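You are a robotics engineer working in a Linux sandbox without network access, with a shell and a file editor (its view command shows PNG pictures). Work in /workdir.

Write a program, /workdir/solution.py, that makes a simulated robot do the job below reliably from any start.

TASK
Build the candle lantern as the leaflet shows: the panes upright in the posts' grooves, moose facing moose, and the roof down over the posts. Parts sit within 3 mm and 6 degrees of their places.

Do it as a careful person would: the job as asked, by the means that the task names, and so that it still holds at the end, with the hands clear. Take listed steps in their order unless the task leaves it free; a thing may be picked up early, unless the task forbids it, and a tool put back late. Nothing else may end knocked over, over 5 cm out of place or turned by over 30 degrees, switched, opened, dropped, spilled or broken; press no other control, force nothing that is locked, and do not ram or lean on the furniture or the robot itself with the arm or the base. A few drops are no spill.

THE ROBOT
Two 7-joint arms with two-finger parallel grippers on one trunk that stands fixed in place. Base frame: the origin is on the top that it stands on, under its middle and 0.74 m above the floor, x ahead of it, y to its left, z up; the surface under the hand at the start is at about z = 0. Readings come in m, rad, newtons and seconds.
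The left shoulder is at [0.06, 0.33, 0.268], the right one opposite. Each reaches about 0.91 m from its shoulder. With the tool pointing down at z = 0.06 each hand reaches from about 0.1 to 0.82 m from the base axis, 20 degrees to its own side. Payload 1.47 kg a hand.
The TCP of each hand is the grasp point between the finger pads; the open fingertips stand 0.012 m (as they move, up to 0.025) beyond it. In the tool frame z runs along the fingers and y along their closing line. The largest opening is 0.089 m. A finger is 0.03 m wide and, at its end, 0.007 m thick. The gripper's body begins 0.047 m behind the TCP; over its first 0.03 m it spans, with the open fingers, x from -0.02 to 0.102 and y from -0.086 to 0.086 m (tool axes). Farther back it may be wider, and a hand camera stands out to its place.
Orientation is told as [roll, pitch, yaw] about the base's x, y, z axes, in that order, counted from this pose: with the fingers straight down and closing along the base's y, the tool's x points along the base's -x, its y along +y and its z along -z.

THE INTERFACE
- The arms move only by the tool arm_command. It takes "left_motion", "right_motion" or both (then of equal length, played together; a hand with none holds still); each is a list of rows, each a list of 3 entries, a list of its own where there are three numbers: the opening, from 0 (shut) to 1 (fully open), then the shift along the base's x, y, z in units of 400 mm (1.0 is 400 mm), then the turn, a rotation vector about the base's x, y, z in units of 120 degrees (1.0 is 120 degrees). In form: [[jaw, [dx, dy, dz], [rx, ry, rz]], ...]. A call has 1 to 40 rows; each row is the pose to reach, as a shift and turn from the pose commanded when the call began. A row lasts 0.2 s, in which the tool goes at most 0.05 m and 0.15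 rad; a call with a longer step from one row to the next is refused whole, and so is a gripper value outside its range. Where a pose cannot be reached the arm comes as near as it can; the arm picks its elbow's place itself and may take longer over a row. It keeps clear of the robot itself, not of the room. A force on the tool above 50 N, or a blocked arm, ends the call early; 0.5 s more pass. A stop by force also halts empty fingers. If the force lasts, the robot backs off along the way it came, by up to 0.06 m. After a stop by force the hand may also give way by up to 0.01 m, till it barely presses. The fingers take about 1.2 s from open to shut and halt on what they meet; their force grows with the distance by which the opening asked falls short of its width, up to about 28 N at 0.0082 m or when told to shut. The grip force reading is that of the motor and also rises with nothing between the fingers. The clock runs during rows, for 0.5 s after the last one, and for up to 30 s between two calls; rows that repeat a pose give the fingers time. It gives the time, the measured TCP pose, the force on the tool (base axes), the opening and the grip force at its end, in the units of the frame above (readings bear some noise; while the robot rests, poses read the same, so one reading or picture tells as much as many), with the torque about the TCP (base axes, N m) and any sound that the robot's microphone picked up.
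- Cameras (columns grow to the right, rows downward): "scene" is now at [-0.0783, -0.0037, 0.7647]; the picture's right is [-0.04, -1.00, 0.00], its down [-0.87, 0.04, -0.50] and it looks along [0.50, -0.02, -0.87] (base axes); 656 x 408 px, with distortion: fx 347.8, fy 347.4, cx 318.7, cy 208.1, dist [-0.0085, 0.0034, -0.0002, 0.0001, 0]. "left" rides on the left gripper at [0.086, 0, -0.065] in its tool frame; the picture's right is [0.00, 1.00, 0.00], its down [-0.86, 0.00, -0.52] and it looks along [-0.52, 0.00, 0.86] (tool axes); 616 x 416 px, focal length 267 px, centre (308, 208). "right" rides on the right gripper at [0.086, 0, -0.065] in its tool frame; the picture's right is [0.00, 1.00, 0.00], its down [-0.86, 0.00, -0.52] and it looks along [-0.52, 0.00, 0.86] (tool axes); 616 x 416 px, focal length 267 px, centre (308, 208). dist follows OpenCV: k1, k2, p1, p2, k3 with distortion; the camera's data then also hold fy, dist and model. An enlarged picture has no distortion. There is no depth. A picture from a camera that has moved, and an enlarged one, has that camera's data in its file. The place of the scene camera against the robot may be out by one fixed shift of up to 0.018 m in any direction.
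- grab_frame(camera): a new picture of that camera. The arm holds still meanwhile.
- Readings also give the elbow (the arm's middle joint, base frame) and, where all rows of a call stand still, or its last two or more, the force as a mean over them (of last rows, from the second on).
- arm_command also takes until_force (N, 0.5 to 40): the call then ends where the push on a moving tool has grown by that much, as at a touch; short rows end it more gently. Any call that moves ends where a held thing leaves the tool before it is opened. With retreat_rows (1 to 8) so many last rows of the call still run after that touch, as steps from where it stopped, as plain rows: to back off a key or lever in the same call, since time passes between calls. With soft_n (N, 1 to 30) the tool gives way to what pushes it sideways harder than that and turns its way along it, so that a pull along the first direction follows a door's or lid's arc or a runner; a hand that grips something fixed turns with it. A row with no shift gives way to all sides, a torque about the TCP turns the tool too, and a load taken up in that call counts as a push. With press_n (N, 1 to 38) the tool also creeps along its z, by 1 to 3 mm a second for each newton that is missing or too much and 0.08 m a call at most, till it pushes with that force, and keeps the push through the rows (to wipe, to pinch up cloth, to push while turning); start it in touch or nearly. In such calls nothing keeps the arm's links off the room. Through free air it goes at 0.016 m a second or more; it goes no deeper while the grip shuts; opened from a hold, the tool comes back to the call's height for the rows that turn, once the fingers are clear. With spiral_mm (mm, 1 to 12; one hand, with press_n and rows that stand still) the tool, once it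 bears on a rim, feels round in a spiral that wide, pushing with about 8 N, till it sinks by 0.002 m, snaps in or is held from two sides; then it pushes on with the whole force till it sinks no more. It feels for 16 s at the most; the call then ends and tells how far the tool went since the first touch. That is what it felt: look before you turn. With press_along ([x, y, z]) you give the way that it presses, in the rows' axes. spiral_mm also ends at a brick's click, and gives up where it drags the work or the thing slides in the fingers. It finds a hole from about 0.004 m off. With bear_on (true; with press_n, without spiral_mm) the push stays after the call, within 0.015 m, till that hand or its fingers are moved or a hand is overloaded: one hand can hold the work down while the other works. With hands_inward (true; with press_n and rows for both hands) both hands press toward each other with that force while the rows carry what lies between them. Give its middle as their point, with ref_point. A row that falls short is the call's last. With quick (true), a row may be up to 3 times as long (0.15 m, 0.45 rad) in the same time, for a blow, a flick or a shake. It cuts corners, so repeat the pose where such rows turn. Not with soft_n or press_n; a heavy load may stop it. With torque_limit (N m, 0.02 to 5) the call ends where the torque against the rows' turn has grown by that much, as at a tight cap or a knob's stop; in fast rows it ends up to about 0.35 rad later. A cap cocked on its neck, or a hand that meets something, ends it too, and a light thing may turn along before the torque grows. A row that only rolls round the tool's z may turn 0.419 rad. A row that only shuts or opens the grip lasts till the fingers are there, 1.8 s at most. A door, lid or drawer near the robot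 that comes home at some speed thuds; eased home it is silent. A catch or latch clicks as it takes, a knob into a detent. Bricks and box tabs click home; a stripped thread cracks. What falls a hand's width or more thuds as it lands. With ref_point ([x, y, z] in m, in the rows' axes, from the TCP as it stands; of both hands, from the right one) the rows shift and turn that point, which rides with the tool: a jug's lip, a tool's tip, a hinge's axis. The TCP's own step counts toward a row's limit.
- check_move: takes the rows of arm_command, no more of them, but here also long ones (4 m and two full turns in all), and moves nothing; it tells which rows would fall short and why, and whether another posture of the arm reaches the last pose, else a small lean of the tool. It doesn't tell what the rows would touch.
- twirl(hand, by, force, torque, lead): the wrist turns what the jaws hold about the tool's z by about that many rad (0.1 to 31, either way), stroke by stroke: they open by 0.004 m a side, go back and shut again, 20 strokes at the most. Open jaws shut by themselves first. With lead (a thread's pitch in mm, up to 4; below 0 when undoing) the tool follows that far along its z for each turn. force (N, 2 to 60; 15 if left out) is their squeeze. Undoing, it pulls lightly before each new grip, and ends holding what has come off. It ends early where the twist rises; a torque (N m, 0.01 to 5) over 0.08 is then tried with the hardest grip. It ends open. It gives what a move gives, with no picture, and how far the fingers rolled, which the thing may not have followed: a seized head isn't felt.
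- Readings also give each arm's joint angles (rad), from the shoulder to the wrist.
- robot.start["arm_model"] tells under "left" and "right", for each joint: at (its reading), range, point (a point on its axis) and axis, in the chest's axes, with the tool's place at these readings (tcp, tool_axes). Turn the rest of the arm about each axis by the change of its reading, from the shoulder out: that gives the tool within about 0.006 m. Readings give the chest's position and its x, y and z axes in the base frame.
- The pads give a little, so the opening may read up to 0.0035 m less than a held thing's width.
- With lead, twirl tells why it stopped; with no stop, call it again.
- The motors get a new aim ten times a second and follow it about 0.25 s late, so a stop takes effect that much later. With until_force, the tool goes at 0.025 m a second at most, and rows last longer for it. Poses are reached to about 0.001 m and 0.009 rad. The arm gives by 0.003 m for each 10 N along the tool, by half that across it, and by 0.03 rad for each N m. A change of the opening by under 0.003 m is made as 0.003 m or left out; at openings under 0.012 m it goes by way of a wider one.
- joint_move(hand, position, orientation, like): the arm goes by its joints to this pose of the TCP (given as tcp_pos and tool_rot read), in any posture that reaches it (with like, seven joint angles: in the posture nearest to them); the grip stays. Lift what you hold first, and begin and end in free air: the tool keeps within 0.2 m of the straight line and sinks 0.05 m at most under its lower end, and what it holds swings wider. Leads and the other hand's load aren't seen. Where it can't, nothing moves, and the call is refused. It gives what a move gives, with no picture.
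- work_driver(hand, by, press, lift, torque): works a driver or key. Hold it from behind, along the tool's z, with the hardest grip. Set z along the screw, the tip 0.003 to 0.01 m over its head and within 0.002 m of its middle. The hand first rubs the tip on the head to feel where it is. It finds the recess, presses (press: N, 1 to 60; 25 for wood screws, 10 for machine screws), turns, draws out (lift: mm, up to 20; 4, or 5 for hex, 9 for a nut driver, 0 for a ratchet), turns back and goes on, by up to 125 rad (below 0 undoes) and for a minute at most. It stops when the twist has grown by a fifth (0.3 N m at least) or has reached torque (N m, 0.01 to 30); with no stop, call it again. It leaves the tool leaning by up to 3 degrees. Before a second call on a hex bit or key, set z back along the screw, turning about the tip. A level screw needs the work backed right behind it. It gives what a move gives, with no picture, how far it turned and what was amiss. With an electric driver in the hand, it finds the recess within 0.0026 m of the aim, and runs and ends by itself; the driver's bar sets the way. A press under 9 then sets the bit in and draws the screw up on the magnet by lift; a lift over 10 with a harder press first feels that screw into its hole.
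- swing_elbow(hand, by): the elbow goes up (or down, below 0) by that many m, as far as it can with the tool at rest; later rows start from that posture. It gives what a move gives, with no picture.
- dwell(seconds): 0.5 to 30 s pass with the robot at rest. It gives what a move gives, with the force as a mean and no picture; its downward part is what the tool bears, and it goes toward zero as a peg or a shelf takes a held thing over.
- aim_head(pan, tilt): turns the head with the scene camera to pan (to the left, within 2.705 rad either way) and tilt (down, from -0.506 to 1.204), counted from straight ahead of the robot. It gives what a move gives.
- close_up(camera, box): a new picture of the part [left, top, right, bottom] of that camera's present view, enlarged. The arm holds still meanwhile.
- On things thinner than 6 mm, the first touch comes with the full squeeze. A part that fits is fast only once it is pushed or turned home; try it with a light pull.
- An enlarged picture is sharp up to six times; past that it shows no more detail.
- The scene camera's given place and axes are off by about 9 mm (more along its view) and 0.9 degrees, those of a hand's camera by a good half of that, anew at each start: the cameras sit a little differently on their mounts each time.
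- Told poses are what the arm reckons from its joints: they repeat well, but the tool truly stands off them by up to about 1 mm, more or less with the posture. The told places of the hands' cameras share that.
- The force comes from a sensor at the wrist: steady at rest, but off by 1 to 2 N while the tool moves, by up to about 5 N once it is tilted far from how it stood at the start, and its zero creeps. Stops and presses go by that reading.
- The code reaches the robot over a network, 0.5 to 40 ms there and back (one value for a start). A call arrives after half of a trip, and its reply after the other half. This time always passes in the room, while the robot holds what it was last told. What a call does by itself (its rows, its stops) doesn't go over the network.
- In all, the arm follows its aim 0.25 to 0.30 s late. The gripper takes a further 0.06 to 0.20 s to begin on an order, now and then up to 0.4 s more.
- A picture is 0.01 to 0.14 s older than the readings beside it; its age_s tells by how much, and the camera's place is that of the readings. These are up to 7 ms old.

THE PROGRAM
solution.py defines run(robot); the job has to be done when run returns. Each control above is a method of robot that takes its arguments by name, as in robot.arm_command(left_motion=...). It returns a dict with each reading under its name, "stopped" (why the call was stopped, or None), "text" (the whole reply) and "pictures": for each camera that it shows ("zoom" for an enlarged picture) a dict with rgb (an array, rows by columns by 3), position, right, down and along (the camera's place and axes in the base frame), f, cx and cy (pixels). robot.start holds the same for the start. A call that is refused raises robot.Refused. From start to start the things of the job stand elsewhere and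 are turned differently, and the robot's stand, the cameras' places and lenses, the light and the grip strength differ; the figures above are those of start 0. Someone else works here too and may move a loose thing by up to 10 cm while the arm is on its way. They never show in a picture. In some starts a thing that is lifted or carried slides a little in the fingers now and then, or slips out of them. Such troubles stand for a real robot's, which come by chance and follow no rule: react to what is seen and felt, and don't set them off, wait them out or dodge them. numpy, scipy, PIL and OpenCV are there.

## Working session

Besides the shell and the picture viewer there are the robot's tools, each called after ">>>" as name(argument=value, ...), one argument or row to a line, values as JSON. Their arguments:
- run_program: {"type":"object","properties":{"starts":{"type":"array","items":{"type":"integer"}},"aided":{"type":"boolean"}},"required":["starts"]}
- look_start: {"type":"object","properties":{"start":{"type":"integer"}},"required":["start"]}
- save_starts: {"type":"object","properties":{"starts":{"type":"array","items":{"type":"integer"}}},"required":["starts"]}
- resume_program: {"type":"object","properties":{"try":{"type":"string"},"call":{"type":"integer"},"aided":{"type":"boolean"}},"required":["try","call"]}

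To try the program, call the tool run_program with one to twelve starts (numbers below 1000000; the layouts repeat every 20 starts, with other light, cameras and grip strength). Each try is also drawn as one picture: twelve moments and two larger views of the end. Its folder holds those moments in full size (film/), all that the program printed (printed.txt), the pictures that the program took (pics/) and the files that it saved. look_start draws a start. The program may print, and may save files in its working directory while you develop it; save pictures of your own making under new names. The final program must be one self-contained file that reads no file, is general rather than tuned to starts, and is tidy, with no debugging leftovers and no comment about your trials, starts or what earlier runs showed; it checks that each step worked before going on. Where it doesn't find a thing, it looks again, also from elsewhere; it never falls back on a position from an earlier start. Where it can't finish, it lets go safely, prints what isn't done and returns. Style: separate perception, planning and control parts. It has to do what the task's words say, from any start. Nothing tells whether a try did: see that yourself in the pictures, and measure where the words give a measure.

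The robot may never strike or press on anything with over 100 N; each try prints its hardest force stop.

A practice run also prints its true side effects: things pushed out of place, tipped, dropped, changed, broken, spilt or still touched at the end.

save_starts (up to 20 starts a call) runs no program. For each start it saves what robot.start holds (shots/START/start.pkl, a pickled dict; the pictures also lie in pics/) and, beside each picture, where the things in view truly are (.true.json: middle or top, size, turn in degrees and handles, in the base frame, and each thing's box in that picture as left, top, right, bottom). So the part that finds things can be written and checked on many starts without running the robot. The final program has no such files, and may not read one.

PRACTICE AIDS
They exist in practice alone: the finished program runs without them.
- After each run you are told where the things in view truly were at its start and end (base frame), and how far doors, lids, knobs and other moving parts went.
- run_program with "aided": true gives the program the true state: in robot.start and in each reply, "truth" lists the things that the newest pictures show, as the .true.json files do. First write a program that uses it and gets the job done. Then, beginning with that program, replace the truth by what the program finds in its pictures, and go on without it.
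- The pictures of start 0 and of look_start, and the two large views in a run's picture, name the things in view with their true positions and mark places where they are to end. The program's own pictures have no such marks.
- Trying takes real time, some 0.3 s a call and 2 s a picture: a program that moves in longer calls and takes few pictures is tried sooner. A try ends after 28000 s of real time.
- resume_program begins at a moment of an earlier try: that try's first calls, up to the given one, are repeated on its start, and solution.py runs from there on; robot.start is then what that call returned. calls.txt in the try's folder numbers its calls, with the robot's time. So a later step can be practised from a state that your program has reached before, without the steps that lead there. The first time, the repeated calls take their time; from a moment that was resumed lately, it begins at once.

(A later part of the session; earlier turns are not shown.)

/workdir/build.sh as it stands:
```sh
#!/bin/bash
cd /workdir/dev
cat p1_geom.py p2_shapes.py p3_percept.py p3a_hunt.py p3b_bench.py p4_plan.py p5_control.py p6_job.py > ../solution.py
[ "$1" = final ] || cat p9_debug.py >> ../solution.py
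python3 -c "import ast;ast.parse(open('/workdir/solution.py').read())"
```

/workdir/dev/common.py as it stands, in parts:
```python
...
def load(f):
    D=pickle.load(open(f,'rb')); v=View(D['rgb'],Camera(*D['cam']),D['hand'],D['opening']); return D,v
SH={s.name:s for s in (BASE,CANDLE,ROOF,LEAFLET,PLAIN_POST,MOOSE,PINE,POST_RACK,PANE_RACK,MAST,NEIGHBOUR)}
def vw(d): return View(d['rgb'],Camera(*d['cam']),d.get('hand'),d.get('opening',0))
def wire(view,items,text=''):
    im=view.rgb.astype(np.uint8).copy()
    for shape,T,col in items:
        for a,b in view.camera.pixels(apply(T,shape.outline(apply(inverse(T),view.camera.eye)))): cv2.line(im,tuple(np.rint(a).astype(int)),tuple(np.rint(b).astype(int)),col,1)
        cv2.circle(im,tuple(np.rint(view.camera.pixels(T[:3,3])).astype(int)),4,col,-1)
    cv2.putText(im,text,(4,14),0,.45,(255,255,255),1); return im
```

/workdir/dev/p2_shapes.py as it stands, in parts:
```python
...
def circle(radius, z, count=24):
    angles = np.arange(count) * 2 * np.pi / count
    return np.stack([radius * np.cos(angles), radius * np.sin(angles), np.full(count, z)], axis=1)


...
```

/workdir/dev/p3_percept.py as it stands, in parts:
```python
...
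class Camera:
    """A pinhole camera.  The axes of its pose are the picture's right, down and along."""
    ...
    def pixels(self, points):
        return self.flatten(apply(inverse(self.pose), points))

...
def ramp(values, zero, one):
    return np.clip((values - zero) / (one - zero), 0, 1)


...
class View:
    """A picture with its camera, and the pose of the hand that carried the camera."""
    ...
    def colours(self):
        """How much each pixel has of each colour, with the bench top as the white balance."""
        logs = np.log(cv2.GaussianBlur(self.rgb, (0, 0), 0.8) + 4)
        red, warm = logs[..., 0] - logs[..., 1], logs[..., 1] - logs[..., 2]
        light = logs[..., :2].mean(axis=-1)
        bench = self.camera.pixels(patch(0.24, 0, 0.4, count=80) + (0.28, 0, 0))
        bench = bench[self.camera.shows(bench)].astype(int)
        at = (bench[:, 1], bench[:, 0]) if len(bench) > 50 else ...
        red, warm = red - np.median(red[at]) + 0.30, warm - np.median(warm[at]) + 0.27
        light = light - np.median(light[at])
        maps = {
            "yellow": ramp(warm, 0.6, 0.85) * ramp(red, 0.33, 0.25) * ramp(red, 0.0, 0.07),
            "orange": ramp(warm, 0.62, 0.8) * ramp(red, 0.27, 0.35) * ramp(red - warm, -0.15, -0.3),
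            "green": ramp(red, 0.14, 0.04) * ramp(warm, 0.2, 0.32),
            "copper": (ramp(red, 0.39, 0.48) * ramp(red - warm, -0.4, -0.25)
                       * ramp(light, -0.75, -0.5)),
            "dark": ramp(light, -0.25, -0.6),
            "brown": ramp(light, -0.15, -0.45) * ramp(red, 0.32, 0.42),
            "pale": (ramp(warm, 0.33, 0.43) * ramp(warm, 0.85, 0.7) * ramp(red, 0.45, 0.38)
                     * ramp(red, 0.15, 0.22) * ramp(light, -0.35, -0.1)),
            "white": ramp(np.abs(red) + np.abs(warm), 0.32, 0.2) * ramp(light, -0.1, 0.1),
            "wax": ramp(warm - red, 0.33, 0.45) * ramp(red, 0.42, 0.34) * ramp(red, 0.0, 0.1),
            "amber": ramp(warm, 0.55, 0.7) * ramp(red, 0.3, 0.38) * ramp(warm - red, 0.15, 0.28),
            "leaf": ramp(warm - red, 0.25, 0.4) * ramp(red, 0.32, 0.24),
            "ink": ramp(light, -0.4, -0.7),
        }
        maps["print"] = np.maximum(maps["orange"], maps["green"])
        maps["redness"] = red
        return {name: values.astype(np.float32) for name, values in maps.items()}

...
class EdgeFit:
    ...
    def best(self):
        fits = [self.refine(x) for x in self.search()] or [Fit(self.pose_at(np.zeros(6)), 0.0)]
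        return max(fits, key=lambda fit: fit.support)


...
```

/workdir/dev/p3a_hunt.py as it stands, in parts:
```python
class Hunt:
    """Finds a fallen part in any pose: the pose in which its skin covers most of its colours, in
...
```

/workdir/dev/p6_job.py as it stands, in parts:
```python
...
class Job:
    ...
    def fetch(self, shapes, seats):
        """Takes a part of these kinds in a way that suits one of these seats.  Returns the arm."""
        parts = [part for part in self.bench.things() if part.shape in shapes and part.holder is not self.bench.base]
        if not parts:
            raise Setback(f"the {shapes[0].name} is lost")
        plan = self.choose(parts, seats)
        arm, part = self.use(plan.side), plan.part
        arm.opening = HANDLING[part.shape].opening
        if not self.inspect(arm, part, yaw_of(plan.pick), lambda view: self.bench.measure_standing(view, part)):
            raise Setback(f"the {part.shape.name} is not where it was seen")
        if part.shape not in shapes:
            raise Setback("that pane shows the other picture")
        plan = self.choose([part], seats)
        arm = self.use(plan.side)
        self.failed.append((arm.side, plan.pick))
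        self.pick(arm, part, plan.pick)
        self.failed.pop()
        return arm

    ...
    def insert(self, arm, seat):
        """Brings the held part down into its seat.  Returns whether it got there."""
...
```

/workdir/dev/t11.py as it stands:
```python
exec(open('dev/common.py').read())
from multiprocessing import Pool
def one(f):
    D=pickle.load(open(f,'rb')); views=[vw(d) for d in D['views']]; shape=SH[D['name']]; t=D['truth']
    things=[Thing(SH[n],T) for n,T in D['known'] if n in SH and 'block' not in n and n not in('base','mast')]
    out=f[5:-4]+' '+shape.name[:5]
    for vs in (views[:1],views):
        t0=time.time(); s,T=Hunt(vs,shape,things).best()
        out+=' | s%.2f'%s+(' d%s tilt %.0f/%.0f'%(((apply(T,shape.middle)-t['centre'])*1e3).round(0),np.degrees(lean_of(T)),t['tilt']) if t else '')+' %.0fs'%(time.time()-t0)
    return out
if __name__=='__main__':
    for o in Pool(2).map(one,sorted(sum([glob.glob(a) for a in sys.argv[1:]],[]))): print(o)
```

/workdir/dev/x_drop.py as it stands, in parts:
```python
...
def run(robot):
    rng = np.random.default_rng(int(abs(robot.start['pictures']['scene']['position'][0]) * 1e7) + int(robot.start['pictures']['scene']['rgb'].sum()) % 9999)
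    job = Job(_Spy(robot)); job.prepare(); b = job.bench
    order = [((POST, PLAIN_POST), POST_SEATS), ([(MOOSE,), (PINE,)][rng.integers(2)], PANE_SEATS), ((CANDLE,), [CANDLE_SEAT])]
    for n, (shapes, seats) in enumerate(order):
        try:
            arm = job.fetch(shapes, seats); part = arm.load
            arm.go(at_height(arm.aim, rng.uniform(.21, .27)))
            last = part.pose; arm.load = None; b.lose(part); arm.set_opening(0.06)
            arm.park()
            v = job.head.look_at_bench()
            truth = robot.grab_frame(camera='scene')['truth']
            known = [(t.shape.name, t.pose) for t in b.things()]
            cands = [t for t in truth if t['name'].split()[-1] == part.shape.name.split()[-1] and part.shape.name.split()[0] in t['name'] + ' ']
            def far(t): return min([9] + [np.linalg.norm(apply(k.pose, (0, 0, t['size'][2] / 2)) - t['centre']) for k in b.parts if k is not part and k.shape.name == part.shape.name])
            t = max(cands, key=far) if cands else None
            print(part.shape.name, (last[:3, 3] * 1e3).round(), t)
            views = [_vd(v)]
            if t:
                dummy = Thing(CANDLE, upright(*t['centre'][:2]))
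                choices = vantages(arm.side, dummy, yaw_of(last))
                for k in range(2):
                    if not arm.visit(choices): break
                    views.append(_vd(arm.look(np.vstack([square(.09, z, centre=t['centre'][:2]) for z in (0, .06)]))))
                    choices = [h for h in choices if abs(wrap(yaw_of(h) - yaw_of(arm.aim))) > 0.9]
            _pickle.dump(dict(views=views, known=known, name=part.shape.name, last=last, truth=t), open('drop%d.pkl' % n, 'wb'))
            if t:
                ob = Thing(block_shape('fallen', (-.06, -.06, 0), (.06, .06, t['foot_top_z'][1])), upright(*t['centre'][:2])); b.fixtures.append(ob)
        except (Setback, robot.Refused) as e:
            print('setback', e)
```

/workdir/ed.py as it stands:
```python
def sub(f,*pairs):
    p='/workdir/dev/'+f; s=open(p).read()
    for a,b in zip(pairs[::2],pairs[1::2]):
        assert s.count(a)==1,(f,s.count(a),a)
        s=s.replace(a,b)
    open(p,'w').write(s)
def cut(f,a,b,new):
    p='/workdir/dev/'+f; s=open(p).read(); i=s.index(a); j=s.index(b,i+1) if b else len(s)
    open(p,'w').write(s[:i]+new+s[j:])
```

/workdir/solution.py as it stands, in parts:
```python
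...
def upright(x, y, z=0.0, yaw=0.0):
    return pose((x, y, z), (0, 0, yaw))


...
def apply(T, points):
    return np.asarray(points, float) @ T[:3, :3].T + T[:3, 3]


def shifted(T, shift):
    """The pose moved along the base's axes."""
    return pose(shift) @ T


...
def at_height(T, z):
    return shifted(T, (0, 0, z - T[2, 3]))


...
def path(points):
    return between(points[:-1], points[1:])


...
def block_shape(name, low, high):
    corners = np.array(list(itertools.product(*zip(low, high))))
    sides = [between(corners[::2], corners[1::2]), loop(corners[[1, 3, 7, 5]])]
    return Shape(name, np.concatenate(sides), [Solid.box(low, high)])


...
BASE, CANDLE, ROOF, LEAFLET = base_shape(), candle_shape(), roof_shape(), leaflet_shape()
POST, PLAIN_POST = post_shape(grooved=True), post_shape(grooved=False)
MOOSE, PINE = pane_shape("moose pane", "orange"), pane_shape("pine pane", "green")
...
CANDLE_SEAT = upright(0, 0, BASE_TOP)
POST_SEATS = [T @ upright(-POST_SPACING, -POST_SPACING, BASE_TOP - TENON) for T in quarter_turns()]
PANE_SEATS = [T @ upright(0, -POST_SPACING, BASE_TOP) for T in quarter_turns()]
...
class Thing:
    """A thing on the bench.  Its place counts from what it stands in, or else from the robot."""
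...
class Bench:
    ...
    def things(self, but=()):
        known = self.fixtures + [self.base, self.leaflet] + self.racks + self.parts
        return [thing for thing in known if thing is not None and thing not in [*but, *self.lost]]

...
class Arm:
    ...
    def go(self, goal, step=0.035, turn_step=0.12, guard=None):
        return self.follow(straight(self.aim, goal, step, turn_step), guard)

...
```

```bash
cd /workdir; python3 - <<'E'
import sys; sys.path.insert(0,'/workdir')
from ed import *
sub('p3_percept.py','"ink": ramp(light, -0.4, -0.7),','"ink": ramp(light, -0.4, -0.7) * ramp(red, 0.05, 0.2),')
sub('x_drop.py','''order = [((POST, PLAIN_POST), POST_SEATS), ([(MOOSE,), (PINE,)][rng.integers(2)], PANE_SEATS), ((CANDLE,), [CANDLE_SEAT])]''',
'''order = [((POST, PLAIN_POST), POST_SEATS)] * 4 + [((MOOSE,), PANE_SEATS)] * 2 + [((PINE,), PANE_SEATS)] * 2; fallen = []''',
'''arm.go(at_height(arm.aim, rng.uniform(.21, .27)))''','''a = rng.uniform(0, 7); arm.go(shifted(at_height(arm.aim, rng.uniform(.23, .27)), rng.uniform(.003, .007) * np.array([np.cos(a), np.sin(a), 0])))''',
'''for k in b.parts if k is not part and k.shape.name''','''for k in b.things() if k.shape.name''',
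'''apply(k.pose, (0, 0, t['size'][2] / 2))''','''apply(k.pose, k.shape.middle)''',
'''            print(part.shape.name, (last[:3, 3] * 1e3).round(), t)
''','',
'''                ob = Thing(block_shape('fallen', (-.06, -.06, 0), (.06, .06, t['foot_top_z'][1])), upright(*t['centre'][:2])); b.fixtures.append(ob)''',
'''                vs = [View(d['rgb'], Camera(*d['cam']), d['hand'], d['opening']) for d in views]
                s, T = Hunt(vs, part.shape, b.things(but=[b.base, b.fixtures[0]] + b.racks)).best()
                T = shifted(T, t['centre'] - apply(T, part.shape.middle)); b.fixtures.append(Thing(part.shape, T))''')
sub('p6_job.py','''parts = [part for part in self.bench.things() if part.shape in shapes and part.holder is not self.bench.base]''','''parts = [part for part in self.bench.things() if part.shape in shapes and part.holder is not self.bench.base and part in self.bench.parts]''')
E
./build.sh; cat dev/x_drop.py >> solution.py
```

```text
(no output)
```

>>> run_program(
  starts=[20,23,24,26,28,29],
  aided=true,
)

```text
start 20: the program ran to its end; ended at 209 s after 180 calls; force stops 0; side effects: none; picture: runs/023_start20/film.png
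truly, at the start (base frame, m): lantern base middle [0.344, -0.007, 0.017], turned 77.0 degrees; pillar candle middle [0.524, 0.261, 0.03], turned 84.0 degrees; grooved post middle [0.3, 0.28, 0.075], turned -59.0 degrees; grooved post middle [0.351, 0.311, 0.075], turned 31.0 degrees; grooved post middle [0.331, 0.229, 0.075], turned 31.0 degrees; grooved post middle [0.382, 0.26, 0.075], turned -149.0 degrees; moose pane middle [0.387, -0.234, 0.062], turned -66.0 degrees; pine pane middle [0.427, -0.325, 0.062], turned -66.0 degrees; moose pane middle [0.478, -0.303, 0.062], turned -66.0 degrees; pine pane middle [0.438, -0.211, 0.062], turned -66.0 degrees; copper roof middle [0.231, -0.232, 0.035], turned 81.0 degrees; post block middle [0.341, 0.27, 0.012], turned -59.0 degrees; pane block middle [0.432, -0.268, 0.012], turned -66.0 degrees; lantern leaflet middle [0.641, 0.01, 0.133], turned -89.0 degrees
truly, at the end (base frame, m): lantern base middle [0.344, -0.007, 0.017], turned 77.0 degrees; pillar candle middle [0.524, 0.261, 0.03], turned 84.0 degrees; grooved post middle [0.31, 0.261, 0.078], turned -59.0 degrees; grooved post middle [0.457, 0.302, 0.01], turned -150.0 degrees; grooved post middle [0.326, 0.223, 0.076], turned 31.0 degrees; grooved post middle [0.361, 0.245, 0.077], turned -149.0 degrees; moose pane middle [0.345, -0.269, 0.025], turned -70.0 degrees; pine pane middle [0.422, -0.327, 0.062], turned -66.0 degrees; moose pane middle [0.452, -0.317, 0.068], turned -66.0 degrees; pine pane middle [0.51, -0.23, 0.002], turned -156.0 degrees; copper roof middle [0.231, -0.232, 0.035], turned 81.0 degrees; pane block middle [0.432, -0.268, 0.012], turned -66.0 degrees; lantern leaflet middle [0.641, 0.01, 0.133], turned -89.0 degrees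; pressure gauge middle [0.276, 0.64, 0.021], turned -90.0 degrees; filter pad middle [0.451, 0.537, 0.071], turned -90.0 degrees; hollow frame middle [0.451, 0.572, 0.071], turned -90.0 degrees
setback no way to reach the post
setback no way to reach the pine pane

start 23: the program ran to its end; ended at 260 s after 229 calls; force stops 0; side effects: none; picture: runs/023_start23/film.png
truly, at the start (base frame, m): lantern base middle [0.369, 0.071, 0.017], turned -180.0 degrees; pillar candle middle [0.223, 0.361, 0.03], turned -104.0 degrees; grooved post middle [0.282, 0.262, 0.075], turned -92.0 degrees; grooved post middle [0.342, 0.26, 0.075], turned -2.0 degrees; grooved post middle [0.28, 0.202, 0.075], turned -2.0 degrees; grooved post middle [0.34, 0.2, 0.075], turned 178.0 degrees; moose pane middle [0.347, -0.122, 0.062], turned -87.0 degrees; pine pane middle [0.353, -0.222, 0.062], turned -87.0 degrees; moose pane middle [0.409, -0.218, 0.062], turned -87.0 degrees; pine pane middle [0.402, -0.118, 0.062], turned -87.0 degrees; copper roof middle [0.208, -0.292, 0.035], turned -56.0 degrees; pane block middle [0.378, -0.17, 0.012], turned -87.0 degrees; post block middle [0.311, 0.231, 0.012], turned -92.0 degrees; lantern leaflet middle [0.55, 0.02, 0.133], turned -90.0 degrees; end plate middle [0.351, 0.502, 0.071], turned -90.0 degrees
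truly, at the end (base frame, m): lantern base middle [0.369, 0.071, 0.017], turned -180.0 degrees; pillar candle middle [0.223, 0.361, 0.03], turned -104.0 degrees; grooved post middle [0.346, 0.23, 0.034], turned -100.0 degrees; grooved post middle [0.284, 0.154, 0.026], turned -38.0 degrees; grooved post middle [0.301, 0.301, 0.028], turned -47.0 degrees; grooved post middle [0.36, 0.139, 0.039], turned -133.0 degrees; moose pane middle [0.274, -0.129, 0.014], turned -87.0 degrees; pine pane middle [0.404, -0.221, 0.029], turned -85.0 degrees; moose pane middle [0.413, -0.218, 0.026], turned -73.0 degrees; pine pane middle [0.348, -0.123, 0.028], turned -87.0 degrees; copper roof middle [0.208, -0.292, 0.035], turned -56.0 degrees; pane block middle [0.375, -0.17, 0.012], turned -87.0 degrees; lantern leaflet middle [0.55, 0.02, 0.133], turned -90.0 degrees; filter pad middle [0.351, 0.537, 0.071], turned -90.0 degrees; hollow frame middle [0.351, 0.572, 0.071], turned -90.0 degrees; end plate middle [0.351, 0.502, 0.071], turned -90.0 degrees

start 24: the program ran to its end; ended at 240 s after 203 calls; force stops 0; side effects: none; picture: runs/023_start24/film.png
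truly, at the start (base frame, m): lantern base middle [0.358, 0.018, 0.017], turned 1.0 degrees; pillar candle middle [0.202, 0.049, 0.03], turned 129.0 degrees; grooved post middle [0.301, 0.231, 0.075], turned -120.0 degrees; grooved post middle [0.353, 0.2, 0.075], turned -30.0 degrees; grooved post middle [0.271, 0.179, 0.075], turned -30.0 degrees; grooved post middle [0.323, 0.149, 0.075], turned 150.0 degrees; moose pane middle [0.394, -0.197, 0.062], turned -93.0 degrees; pine pane middle [0.389, -0.296, 0.062], turned -93.0 degrees; moose pane middle [0.444, -0.299, 0.062], turned -93.0 degrees; pine pane middle [0.45, -0.2, 0.062], turned -93.0 degrees; copper roof middle [0.128, -0.174, 0.035], turned -35.0 degrees; lantern leaflet middle [0.561, 0.122, 0.133], turned -91.0 degrees; pane block middle [0.419, -0.248, 0.012], turned -93.0 degrees; post block middle [0.312, 0.19, 0.012], turned -120.0 degrees; end plate middle [0.401, 0.502, 0.071], turned -90.0 degrees
truly, at the end (base frame, m): lantern base middle [0.358, 0.018, 0.017], turned 1.0 degrees; pillar candle middle [0.202, 0.049, 0.03], turned 129.0 degrees; grooved post middle [0.338, 0.175, 0.034], turned -146.0 degrees; grooved post middle [0.35, 0.213, 0.078], turned -29.0 degrees; grooved post middle [0.335, 0.143, 0.053], turned 83.0 degrees; grooved post middle [0.308, 0.085, 0.033], turned 60.0 degrees; moose pane middle [0.423, -0.2, 0.068], turned -93.0 degrees; pine pane middle [0.39, -0.296, 0.062], turned -93.0 degrees; moose pane middle [0.447, -0.295, 0.026], turned -92.0 degrees; pine pane middle [0.455, -0.2, 0.062], turned -93.0 degrees; copper roof middle [0.128, -0.174, 0.035], turned -35.0 degrees; pane block middle [0.419, -0.248, 0.012], turned -93.0 degrees; filter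 pad middle [0.401, 0.537, 0.071], turned -90.0 degrees; hollow frame middle [0.401, 0.572, 0.071], turned -90.0 degrees; end plate middle [0.401, 0.502, 0.071], turned -90.0 degrees; filter pad middle [0.401, 0.607, 0.071], turned -90.0 degrees
setback no way to reach the pine pane

start 26: the program ran to its end; ended at 242 s after 211 calls; force stops 0; side effects: cl pane0 is still touched; picture: runs/023_start26/film.png
truly, at the start (base frame, m): lantern base middle [0.382, 0.052, 0.017], turned 65.0 degrees; pillar candle middle [0.235, 0.155, 0.03], turned -72.0 degrees; grooved post middle [0.346, 0.315, 0.075], turned -71.0 degrees; grooved post middle [0.403, 0.334, 0.075], turned 19.0 degrees; grooved post middle [0.365, 0.258, 0.075], turned 19.0 degrees; grooved post middle [0.422, 0.277, 0.075], turned -161.0 degrees; moose pane middle [0.379, -0.184, 0.062], turned -109.0 degrees; pine pane middle [0.346, -0.279, 0.062], turned -109.0 degrees; moose pane middle [0.399, -0.297, 0.062], turned -109.0 degrees; pine pane middle [0.432, -0.202, 0.062], turned -109.0 degrees; copper roof middle [0.115, -0.183, 0.035], turned -71.0 degrees; lantern leaflet middle [0.591, 0.082, 0.133], turned -92.0 degrees; post block middle [0.384, 0.296, 0.012], turned -71.0 degrees; pane block middle [0.389, -0.241, 0.012], turned -109.0 degrees
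truly, at the end (base frame, m): lantern base middle [0.382, 0.052, 0.017], turned 65.0 degrees; pillar candle middle [0.235, 0.155, 0.03], turned -72.0 degrees; grooved post middle [0.488, 0.298, 0.01], turned 155.0 degrees; grooved post middle [0.39, 0.411, 0.021], turned -74.0 degrees; grooved post middle [0.43, 0.201, 0.01], turned -71.0 degrees; grooved post middle [0.356, 0.284, 0.034], turned 31.0 degrees; moose pane middle [0.407, -0.193, 0.067], turned -109.0 degrees; pine pane middle [0.321, -0.347, 0.058], turned 71.0 degrees; moose pane middle [0.401, -0.299, 0.026], turned -109.0 degrees; pine pane middle [0.437, -0.204, 0.062], turned -109.0 degrees; copper roof middle [0.115, -0.183, 0.035], turned -71.0 degrees; pane block middle [0.389, -0.241, 0.012], turned -109.0 degrees; lantern leaflet middle [0.591, 0.082, 0.133], turned -92.0 degrees; end plate middle [0.401, 0.552, 0.071], turned -90.0 degrees; filter pad middle [0.401, 0.587, 0.071], turned -90.0 degrees; hollow frame middle [0.401, 0.622, 0.071], turned -90.0 degrees
setback the pine pane is not between the fingers

start 28: the program ran to its end; ended at 280 s after 226 calls; force stops 0; side effects: none; picture: runs/023_start28/film.png
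truly, at the start (base frame, m): lantern base middle [0.356, 0.063, 0.017], turned 65.0 degrees; pillar candle middle [0.232, -0.006, 0.03], turned -83.0 degrees; grooved post middle [0.224, 0.258, 0.075], turned -94.0 degrees; grooved post middle [0.284, 0.254, 0.075], turned -4.0 degrees; grooved post middle [0.22, 0.198, 0.075], turned -4.0 degrees; grooved post middle [0.28, 0.194, 0.075], turned 176.0 degrees; moose pane middle [0.355, -0.112, 0.062], turned -97.0 degrees; pine pane middle [0.344, -0.212, 0.062], turned -97.0 degrees; moose pane middle [0.399, -0.218, 0.062], turned -97.0 degrees; pine pane middle [0.411, -0.119, 0.062], turned -97.0 degrees; copper roof middle [0.179, -0.131, 0.035], turned -46.0 degrees; pane block middle [0.377, -0.165, 0.012], turned -97.0 degrees; lantern leaflet middle [0.563, -0.044, 0.133], turned -93.0 degrees; post block middle [0.252, 0.226, 0.012], turned -94.0 degrees; end plate middle [0.401, 0.552, 0.071], turned -90.0 degrees; filter pad middle [0.401, 0.587, 0.071], turned -90.0 degrees
truly, at the end (base frame, m): lantern base middle [0.356, 0.063, 0.017], turned 65.0 degrees; pillar candle middle [0.232, -0.006, 0.03], turned -83.0 degrees; grooved post middle [0.27, 0.356, 0.01], turned -49.0 degrees; grooved post middle [0.31, 0.328, 0.01], turned -59.0 degrees; grooved post middle [0.22, 0.198, 0.075], turned -3.0 degrees; grooved post middle [0.345, 0.276, 0.02], turned 121.0 degrees; moose pane middle [0.352, -0.11, 0.026], turned -97.0 degrees; pine pane middle [0.288, -0.211, 0.014], turned -15.0 degrees; moose pane middle [0.401, -0.226, 0.026], turned -96.0 degrees; pine pane middle [0.353, -0.111, 0.029], turned -97.0 degrees; copper roof middle [0.179, -0.131, 0.035], turned -46.0 degrees; pane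 block middle [0.378, -0.165, 0.012], turned -96.0 degrees; lantern leaflet middle [0.564, -0.044, 0.133], turned -93.0 degrees; end plate middle [0.401, 0.552, 0.071], turned -90.0 degrees; filter pad middle [0.401, 0.587, 0.071], turned -90.0 degrees; hollow frame middle [0.401, 0.622, 0.071], turned -90.0 degrees

start 29: the program ran to its end; ended at 200 s after 180 calls; force stops 0; side effects: none; picture: runs/023_start29/film.png
truly, at the start (base frame, m): lantern base middle [0.36, 0.062, 0.017], turned 53.0 degrees; pillar candle middle [0.505, -0.142, 0.03], turned 119.0 degrees; grooved post middle [0.258, 0.252, 0.075], turned -82.0 degrees; grooved post middle [0.318, 0.26, 0.075], turned 8.0 degrees; grooved post middle [0.267, 0.192, 0.075], turned 8.0 degrees; grooved post middle [0.326, 0.201, 0.075], turned -172.0 degrees; moose pane middle [0.34, -0.179, 0.062], turned -104.0 degrees; pine pane middle [0.316, -0.277, 0.062], turned -104.0 degrees; moose pane middle [0.371, -0.29, 0.062], turned -104.0 degrees; pine pane middle [0.394, -0.192, 0.062], turned -104.0 degrees; copper roof middle [0.171, -0.174, 0.035], turned 125.0 degrees; pane block middle [0.355, -0.235, 0.012], turned -104.0 degrees; post block middle [0.292, 0.226, 0.012], turned -82.0 degrees; lantern leaflet middle [0.65, 0.02, 0.133], turned -90.0 degrees; end plate middle [0.451, 0.502, 0.071], turned -90.0 degrees
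truly, at the end (base frame, m): lantern base middle [0.36, 0.062, 0.017], turned 53.0 degrees; pillar candle middle [0.505, -0.142, 0.03], turned 119.0 degrees; grooved post middle [0.182, 0.231, 0.01], turned 138.0 degrees; grooved post middle [0.301, 0.333, 0.021], turned 12.0 degrees; grooved post middle [0.266, 0.193, 0.075], turned 5.0 degrees; grooved post middle [0.4, 0.208, 0.021], turned 6.0 degrees; moose pane middle [0.367, -0.19, 0.068], turned -103.0 degrees; pine pane middle [0.311, -0.275, 0.062], turned -103.0 degrees; moose pane middle [0.342, -0.285, 0.068], turned -104.0 degrees; pine pane middle [0.399, -0.194, 0.062], turned -103.0 degrees; copper roof middle [0.171, -0.174, 0.035], turned 125.0 degrees; pane block middle [0.355, -0.234, 0.012], turned -103.0 degrees; lantern leaflet middle [0.65, 0.02, 0.133], turned -90.0 degrees; pressure gauge middle [0.276, 0.64, 0.021], turned -90.0 degrees; filter pad middle [0.451, 0.537, 0.071], turned -90.0 degrees; hollow frame middle [0.451, 0.572, 0.071], turned -90.0 degrees
setback no way to reach the pine pane
setback no way to reach the pine pane
```

```bash
cd /workdir; OMP_NUM_THREADS=1 python3 dev/t11.py 'runs/023*/drop*.pkl' | sed 's/023_start//; s/ [0-9]s//g' | sort -k2,2
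```

```text
20/drop4 moose | s0.01 d[ -6.  65. -50.] tilt 99/36 | s0.37 d[-0. -0. -5.] tilt 38/36
20/drop5 moose | s0.99 d[-8.  6.  6.] tilt 95/92 | s0.23 d[-25.  16.  34.] tilt 127/92
23/drop4 moose | s0.21 d[25.  6. 27.] tilt 46/103 | s0.06 d[18. -3. 27.] tilt 88/103
23/drop5 moose | s0.66 d[ 15.  -5. -19.] tilt 93/90 | s0.46 d[-3. 43. 53.] tilt 117/90
24/drop4 moose | s0.41 d[  9.  -4. -15.] tilt 95/90 | s0.13 d[-57.   6.  33.] tilt 176/90
24/drop5 moose | s0.77 d[ 24.  -7. -31.] tilt 64/36 | s0.79 d[0. 2. 1.] tilt 37/36
26/drop4 moose | s0.54 d[  9.  -4. -18.] tilt 98/90 | s0.18 d[-33.  20.  52.] tilt 169/90
26/drop5 moose | s0.03 d[126. 430. -54.] tilt 84/36 | s0.35 d[ 13. -19. -28.] tilt 91/36
28/drop4 moose | s1.22 d[-6.  0. 14.] tilt 54/90 | s1.21 d[ 5. -1. -2.] tilt 64/90
28/drop5 moose | s0.40 d[ 11.  -4. -18.] tilt 86/90 | s0.30 d[32. 49. 36.] tilt 60/90
29/drop4 moose | s0.06 d[ 84.  73. -69.] tilt 90/36 | s1.21 d[-0.  1.  3.] tilt 37/36
29/drop5 moose | s-0.05 d[-11. -82. -36.] tilt 90/36 | s0.40 d[-0.  1.  1.] tilt 37/36
20/drop6 pine  | s0.87 d[1. 3. 6.] tilt 87/90 | s0.01 d[ -5. 496.  24.] tilt 88/90
23/drop6 pine  | s1.52 d[-24.   4.  28.] tilt 108/87 | s1.59 d[-0.  2.  2.] tilt 89/87
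23/drop7 pine  | s1.19 d[ 7. -2. -9.] tilt 82/90 | s1.22 d[ 2.  0. -1.] tilt 88/90
24/drop6 pine  | s0.75 d[ 39.  -8. -37.] tilt 71/4 | s0.22 d[125.  79.  47.] tilt 130/4
26/drop6 pine  | s0.85 d[ 18. -13. -32.] tilt 67/112 | s0.54 d[-1. -0. -1.] tilt 110/112
28/drop6 pine  | s1.40 d[-5.  2.  9.] tilt 107/90 | s1.14 d[ 9. -1. -4.] tilt 91/90
28/drop7 pine  | s0.52 d[13. 22. 16.] tilt 99/88 | s1.02 d[2. 1. 2.] tilt 89/88
20/drop0 post | s0.03 d[ 205. -320.  -64.] tilt 89/26 | s0.16 d[ -1.   8. -18.] tilt 28/26
20/drop1 post | s0.44 d[-17. -13.  18.] tilt 76/90 | s0.04 d[ 130. -127.    4.] tilt 88/90
20/drop2 post | s0.47 d[ 41.  21. -59.] tilt 79/22 | s0.37 d[-0.  0. -1.] tilt 19/22
23/drop0 post | s0.22 d[  5.   8. -17.] tilt 87/90 | s0.09 d[  3. -30.  40.] tilt 27/90
23/drop1 post | s0.73 d[  1.   1. -15.] tilt 79/117 | s0.39 d[  6.  -6. -17.] tilt 79/117
23/drop2 post | s0.22 d[  9. 138.  -9.] tilt 78/107 | s0.49 d[ 15.   6. -16.] tilt 87/107
23/drop3 post | s0.53 d[-21.   7.  18.] tilt 75/86 | s0.26 d[-40.  43.   1.] tilt 73/86
24/drop0 post | s0.24 d[ -3.  11. -10.] tilt 79/90 | s0.14 d[ -6. -20.  29.] tilt 44/90
24/drop1 post | s0.40 d[ 28.   7. -66.] tilt 91/13 | s0.74 d[1. 1. 0.] tilt 15/13
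24/drop2 post | s0.07 d[303. 273. -20.] tilt 90/91 | s0.02 d[ 21. 100.  -6.] tilt 76/91
24/drop3 post | s0.56 d[ 23.  -2. -31.] tilt 80/85 | s0.30 d[  8. -16. -26.] tilt 72/85
26/drop0 post | s0.46 d[ 4. -1. -4.] tilt 108/90 | s0.48 d[ 3. -4.  2.] tilt 94/90
26/drop1 post | s0.29 d[2. 4. 1.] tilt 90/90 | s0.01 d[  77. -229.    4.] tilt 90/90
26/drop2 post | s0.34 d[-26. -31.  19.] tilt 105/90 | s0.13 d[ 20. -53.  51.] tilt 23/90
26/drop3 post | s0.47 d[-11.  -0.  -1.] tilt 86/100 | s0.46 d[ 11.   8. -10.] tilt 90/100
28/drop0 post | s0.00 d[-68. -47.  17.] tilt 59/100 | s-0.01 d[318. 187. -11.] tilt 90/100
28/drop1 post | s0.39 d[-18.  -4.  22.] tilt 73/80 | s0.30 d[-5.  7. -1.] tilt 81/80
28/drop2 post | s0.44 d[  9.   5. -10.] tilt 3/0 | s0.83 d[-0.  0.  2.] tilt 1/0
28/drop3 post | s0.10 d[ 30. -48.   8.] tilt 96/90 | s0.23 d[ 84. -72.   0.] tilt 90/90
29/drop0 post | s0.44 d[ 0.  1. -3.] tilt 83/100 | s0.54 d[-3.  1. -8.] tilt 91/100
29/drop1 post | s0.22 d[-19. -31.  39.] tilt 92/100 | s0.03 d[ 106. -122.   -8.] tilt 90/100
29/drop2 post | s0.33 d[ 10.   9. -39.] tilt 60/0 | s0.79 d[-0. -1.  1.] tilt 1/0
29/drop3 post | s0.21 d[103.  91.  34.] tilt 56/90 | s0.07 d[ 7. -4.  6.] tilt 94/90
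```

```bash
cd /workdir; cat > dev/t13.py <<'E'
exec(open('dev/common.py').read())
rows=[]
for a in sys.argv[1:]:
    f=glob.glob('runs/02[23]_start%s.pkl'%a.replace('/','/drop'))[0]
    D=pickle.load(open(f,'rb')); views=[vw(d) for d in D['views']]; shape=SH[D['name']]; t=D['truth']
    things=[Thing(SH[n],T) for n,T in D['known'] if n in SH and 'block' not in n and n not in('base','mast')]
    H=Hunt(views,shape,things); s,T=H.best(); row=[]
    for v,m in list(zip(views,H.maps))[1:]:
        im=wire(v,[(shape,T,(0,255,255))],a); cv2.circle(im,tuple(v.camera.pixels(t['centre']).astype(int)),6,(255,0,255),2)
        row+=[im,np.dstack([(m[0,1:-1,1:-1]*127+128).astype(np.uint8)]*3)]
    while len(row)<4: row.append(row[0]*0)
    rows.append(np.hstack([cv2.resize(i,(370,250),interpolation=cv2.INTER_AREA) for i in row]))
Image.fromarray(np.vstack(rows)).save('m1.png')
E
python3 dev/t13.py 20/5 24/4 20/6 20/1 26/1 23/0
```

```text
(no output)
```

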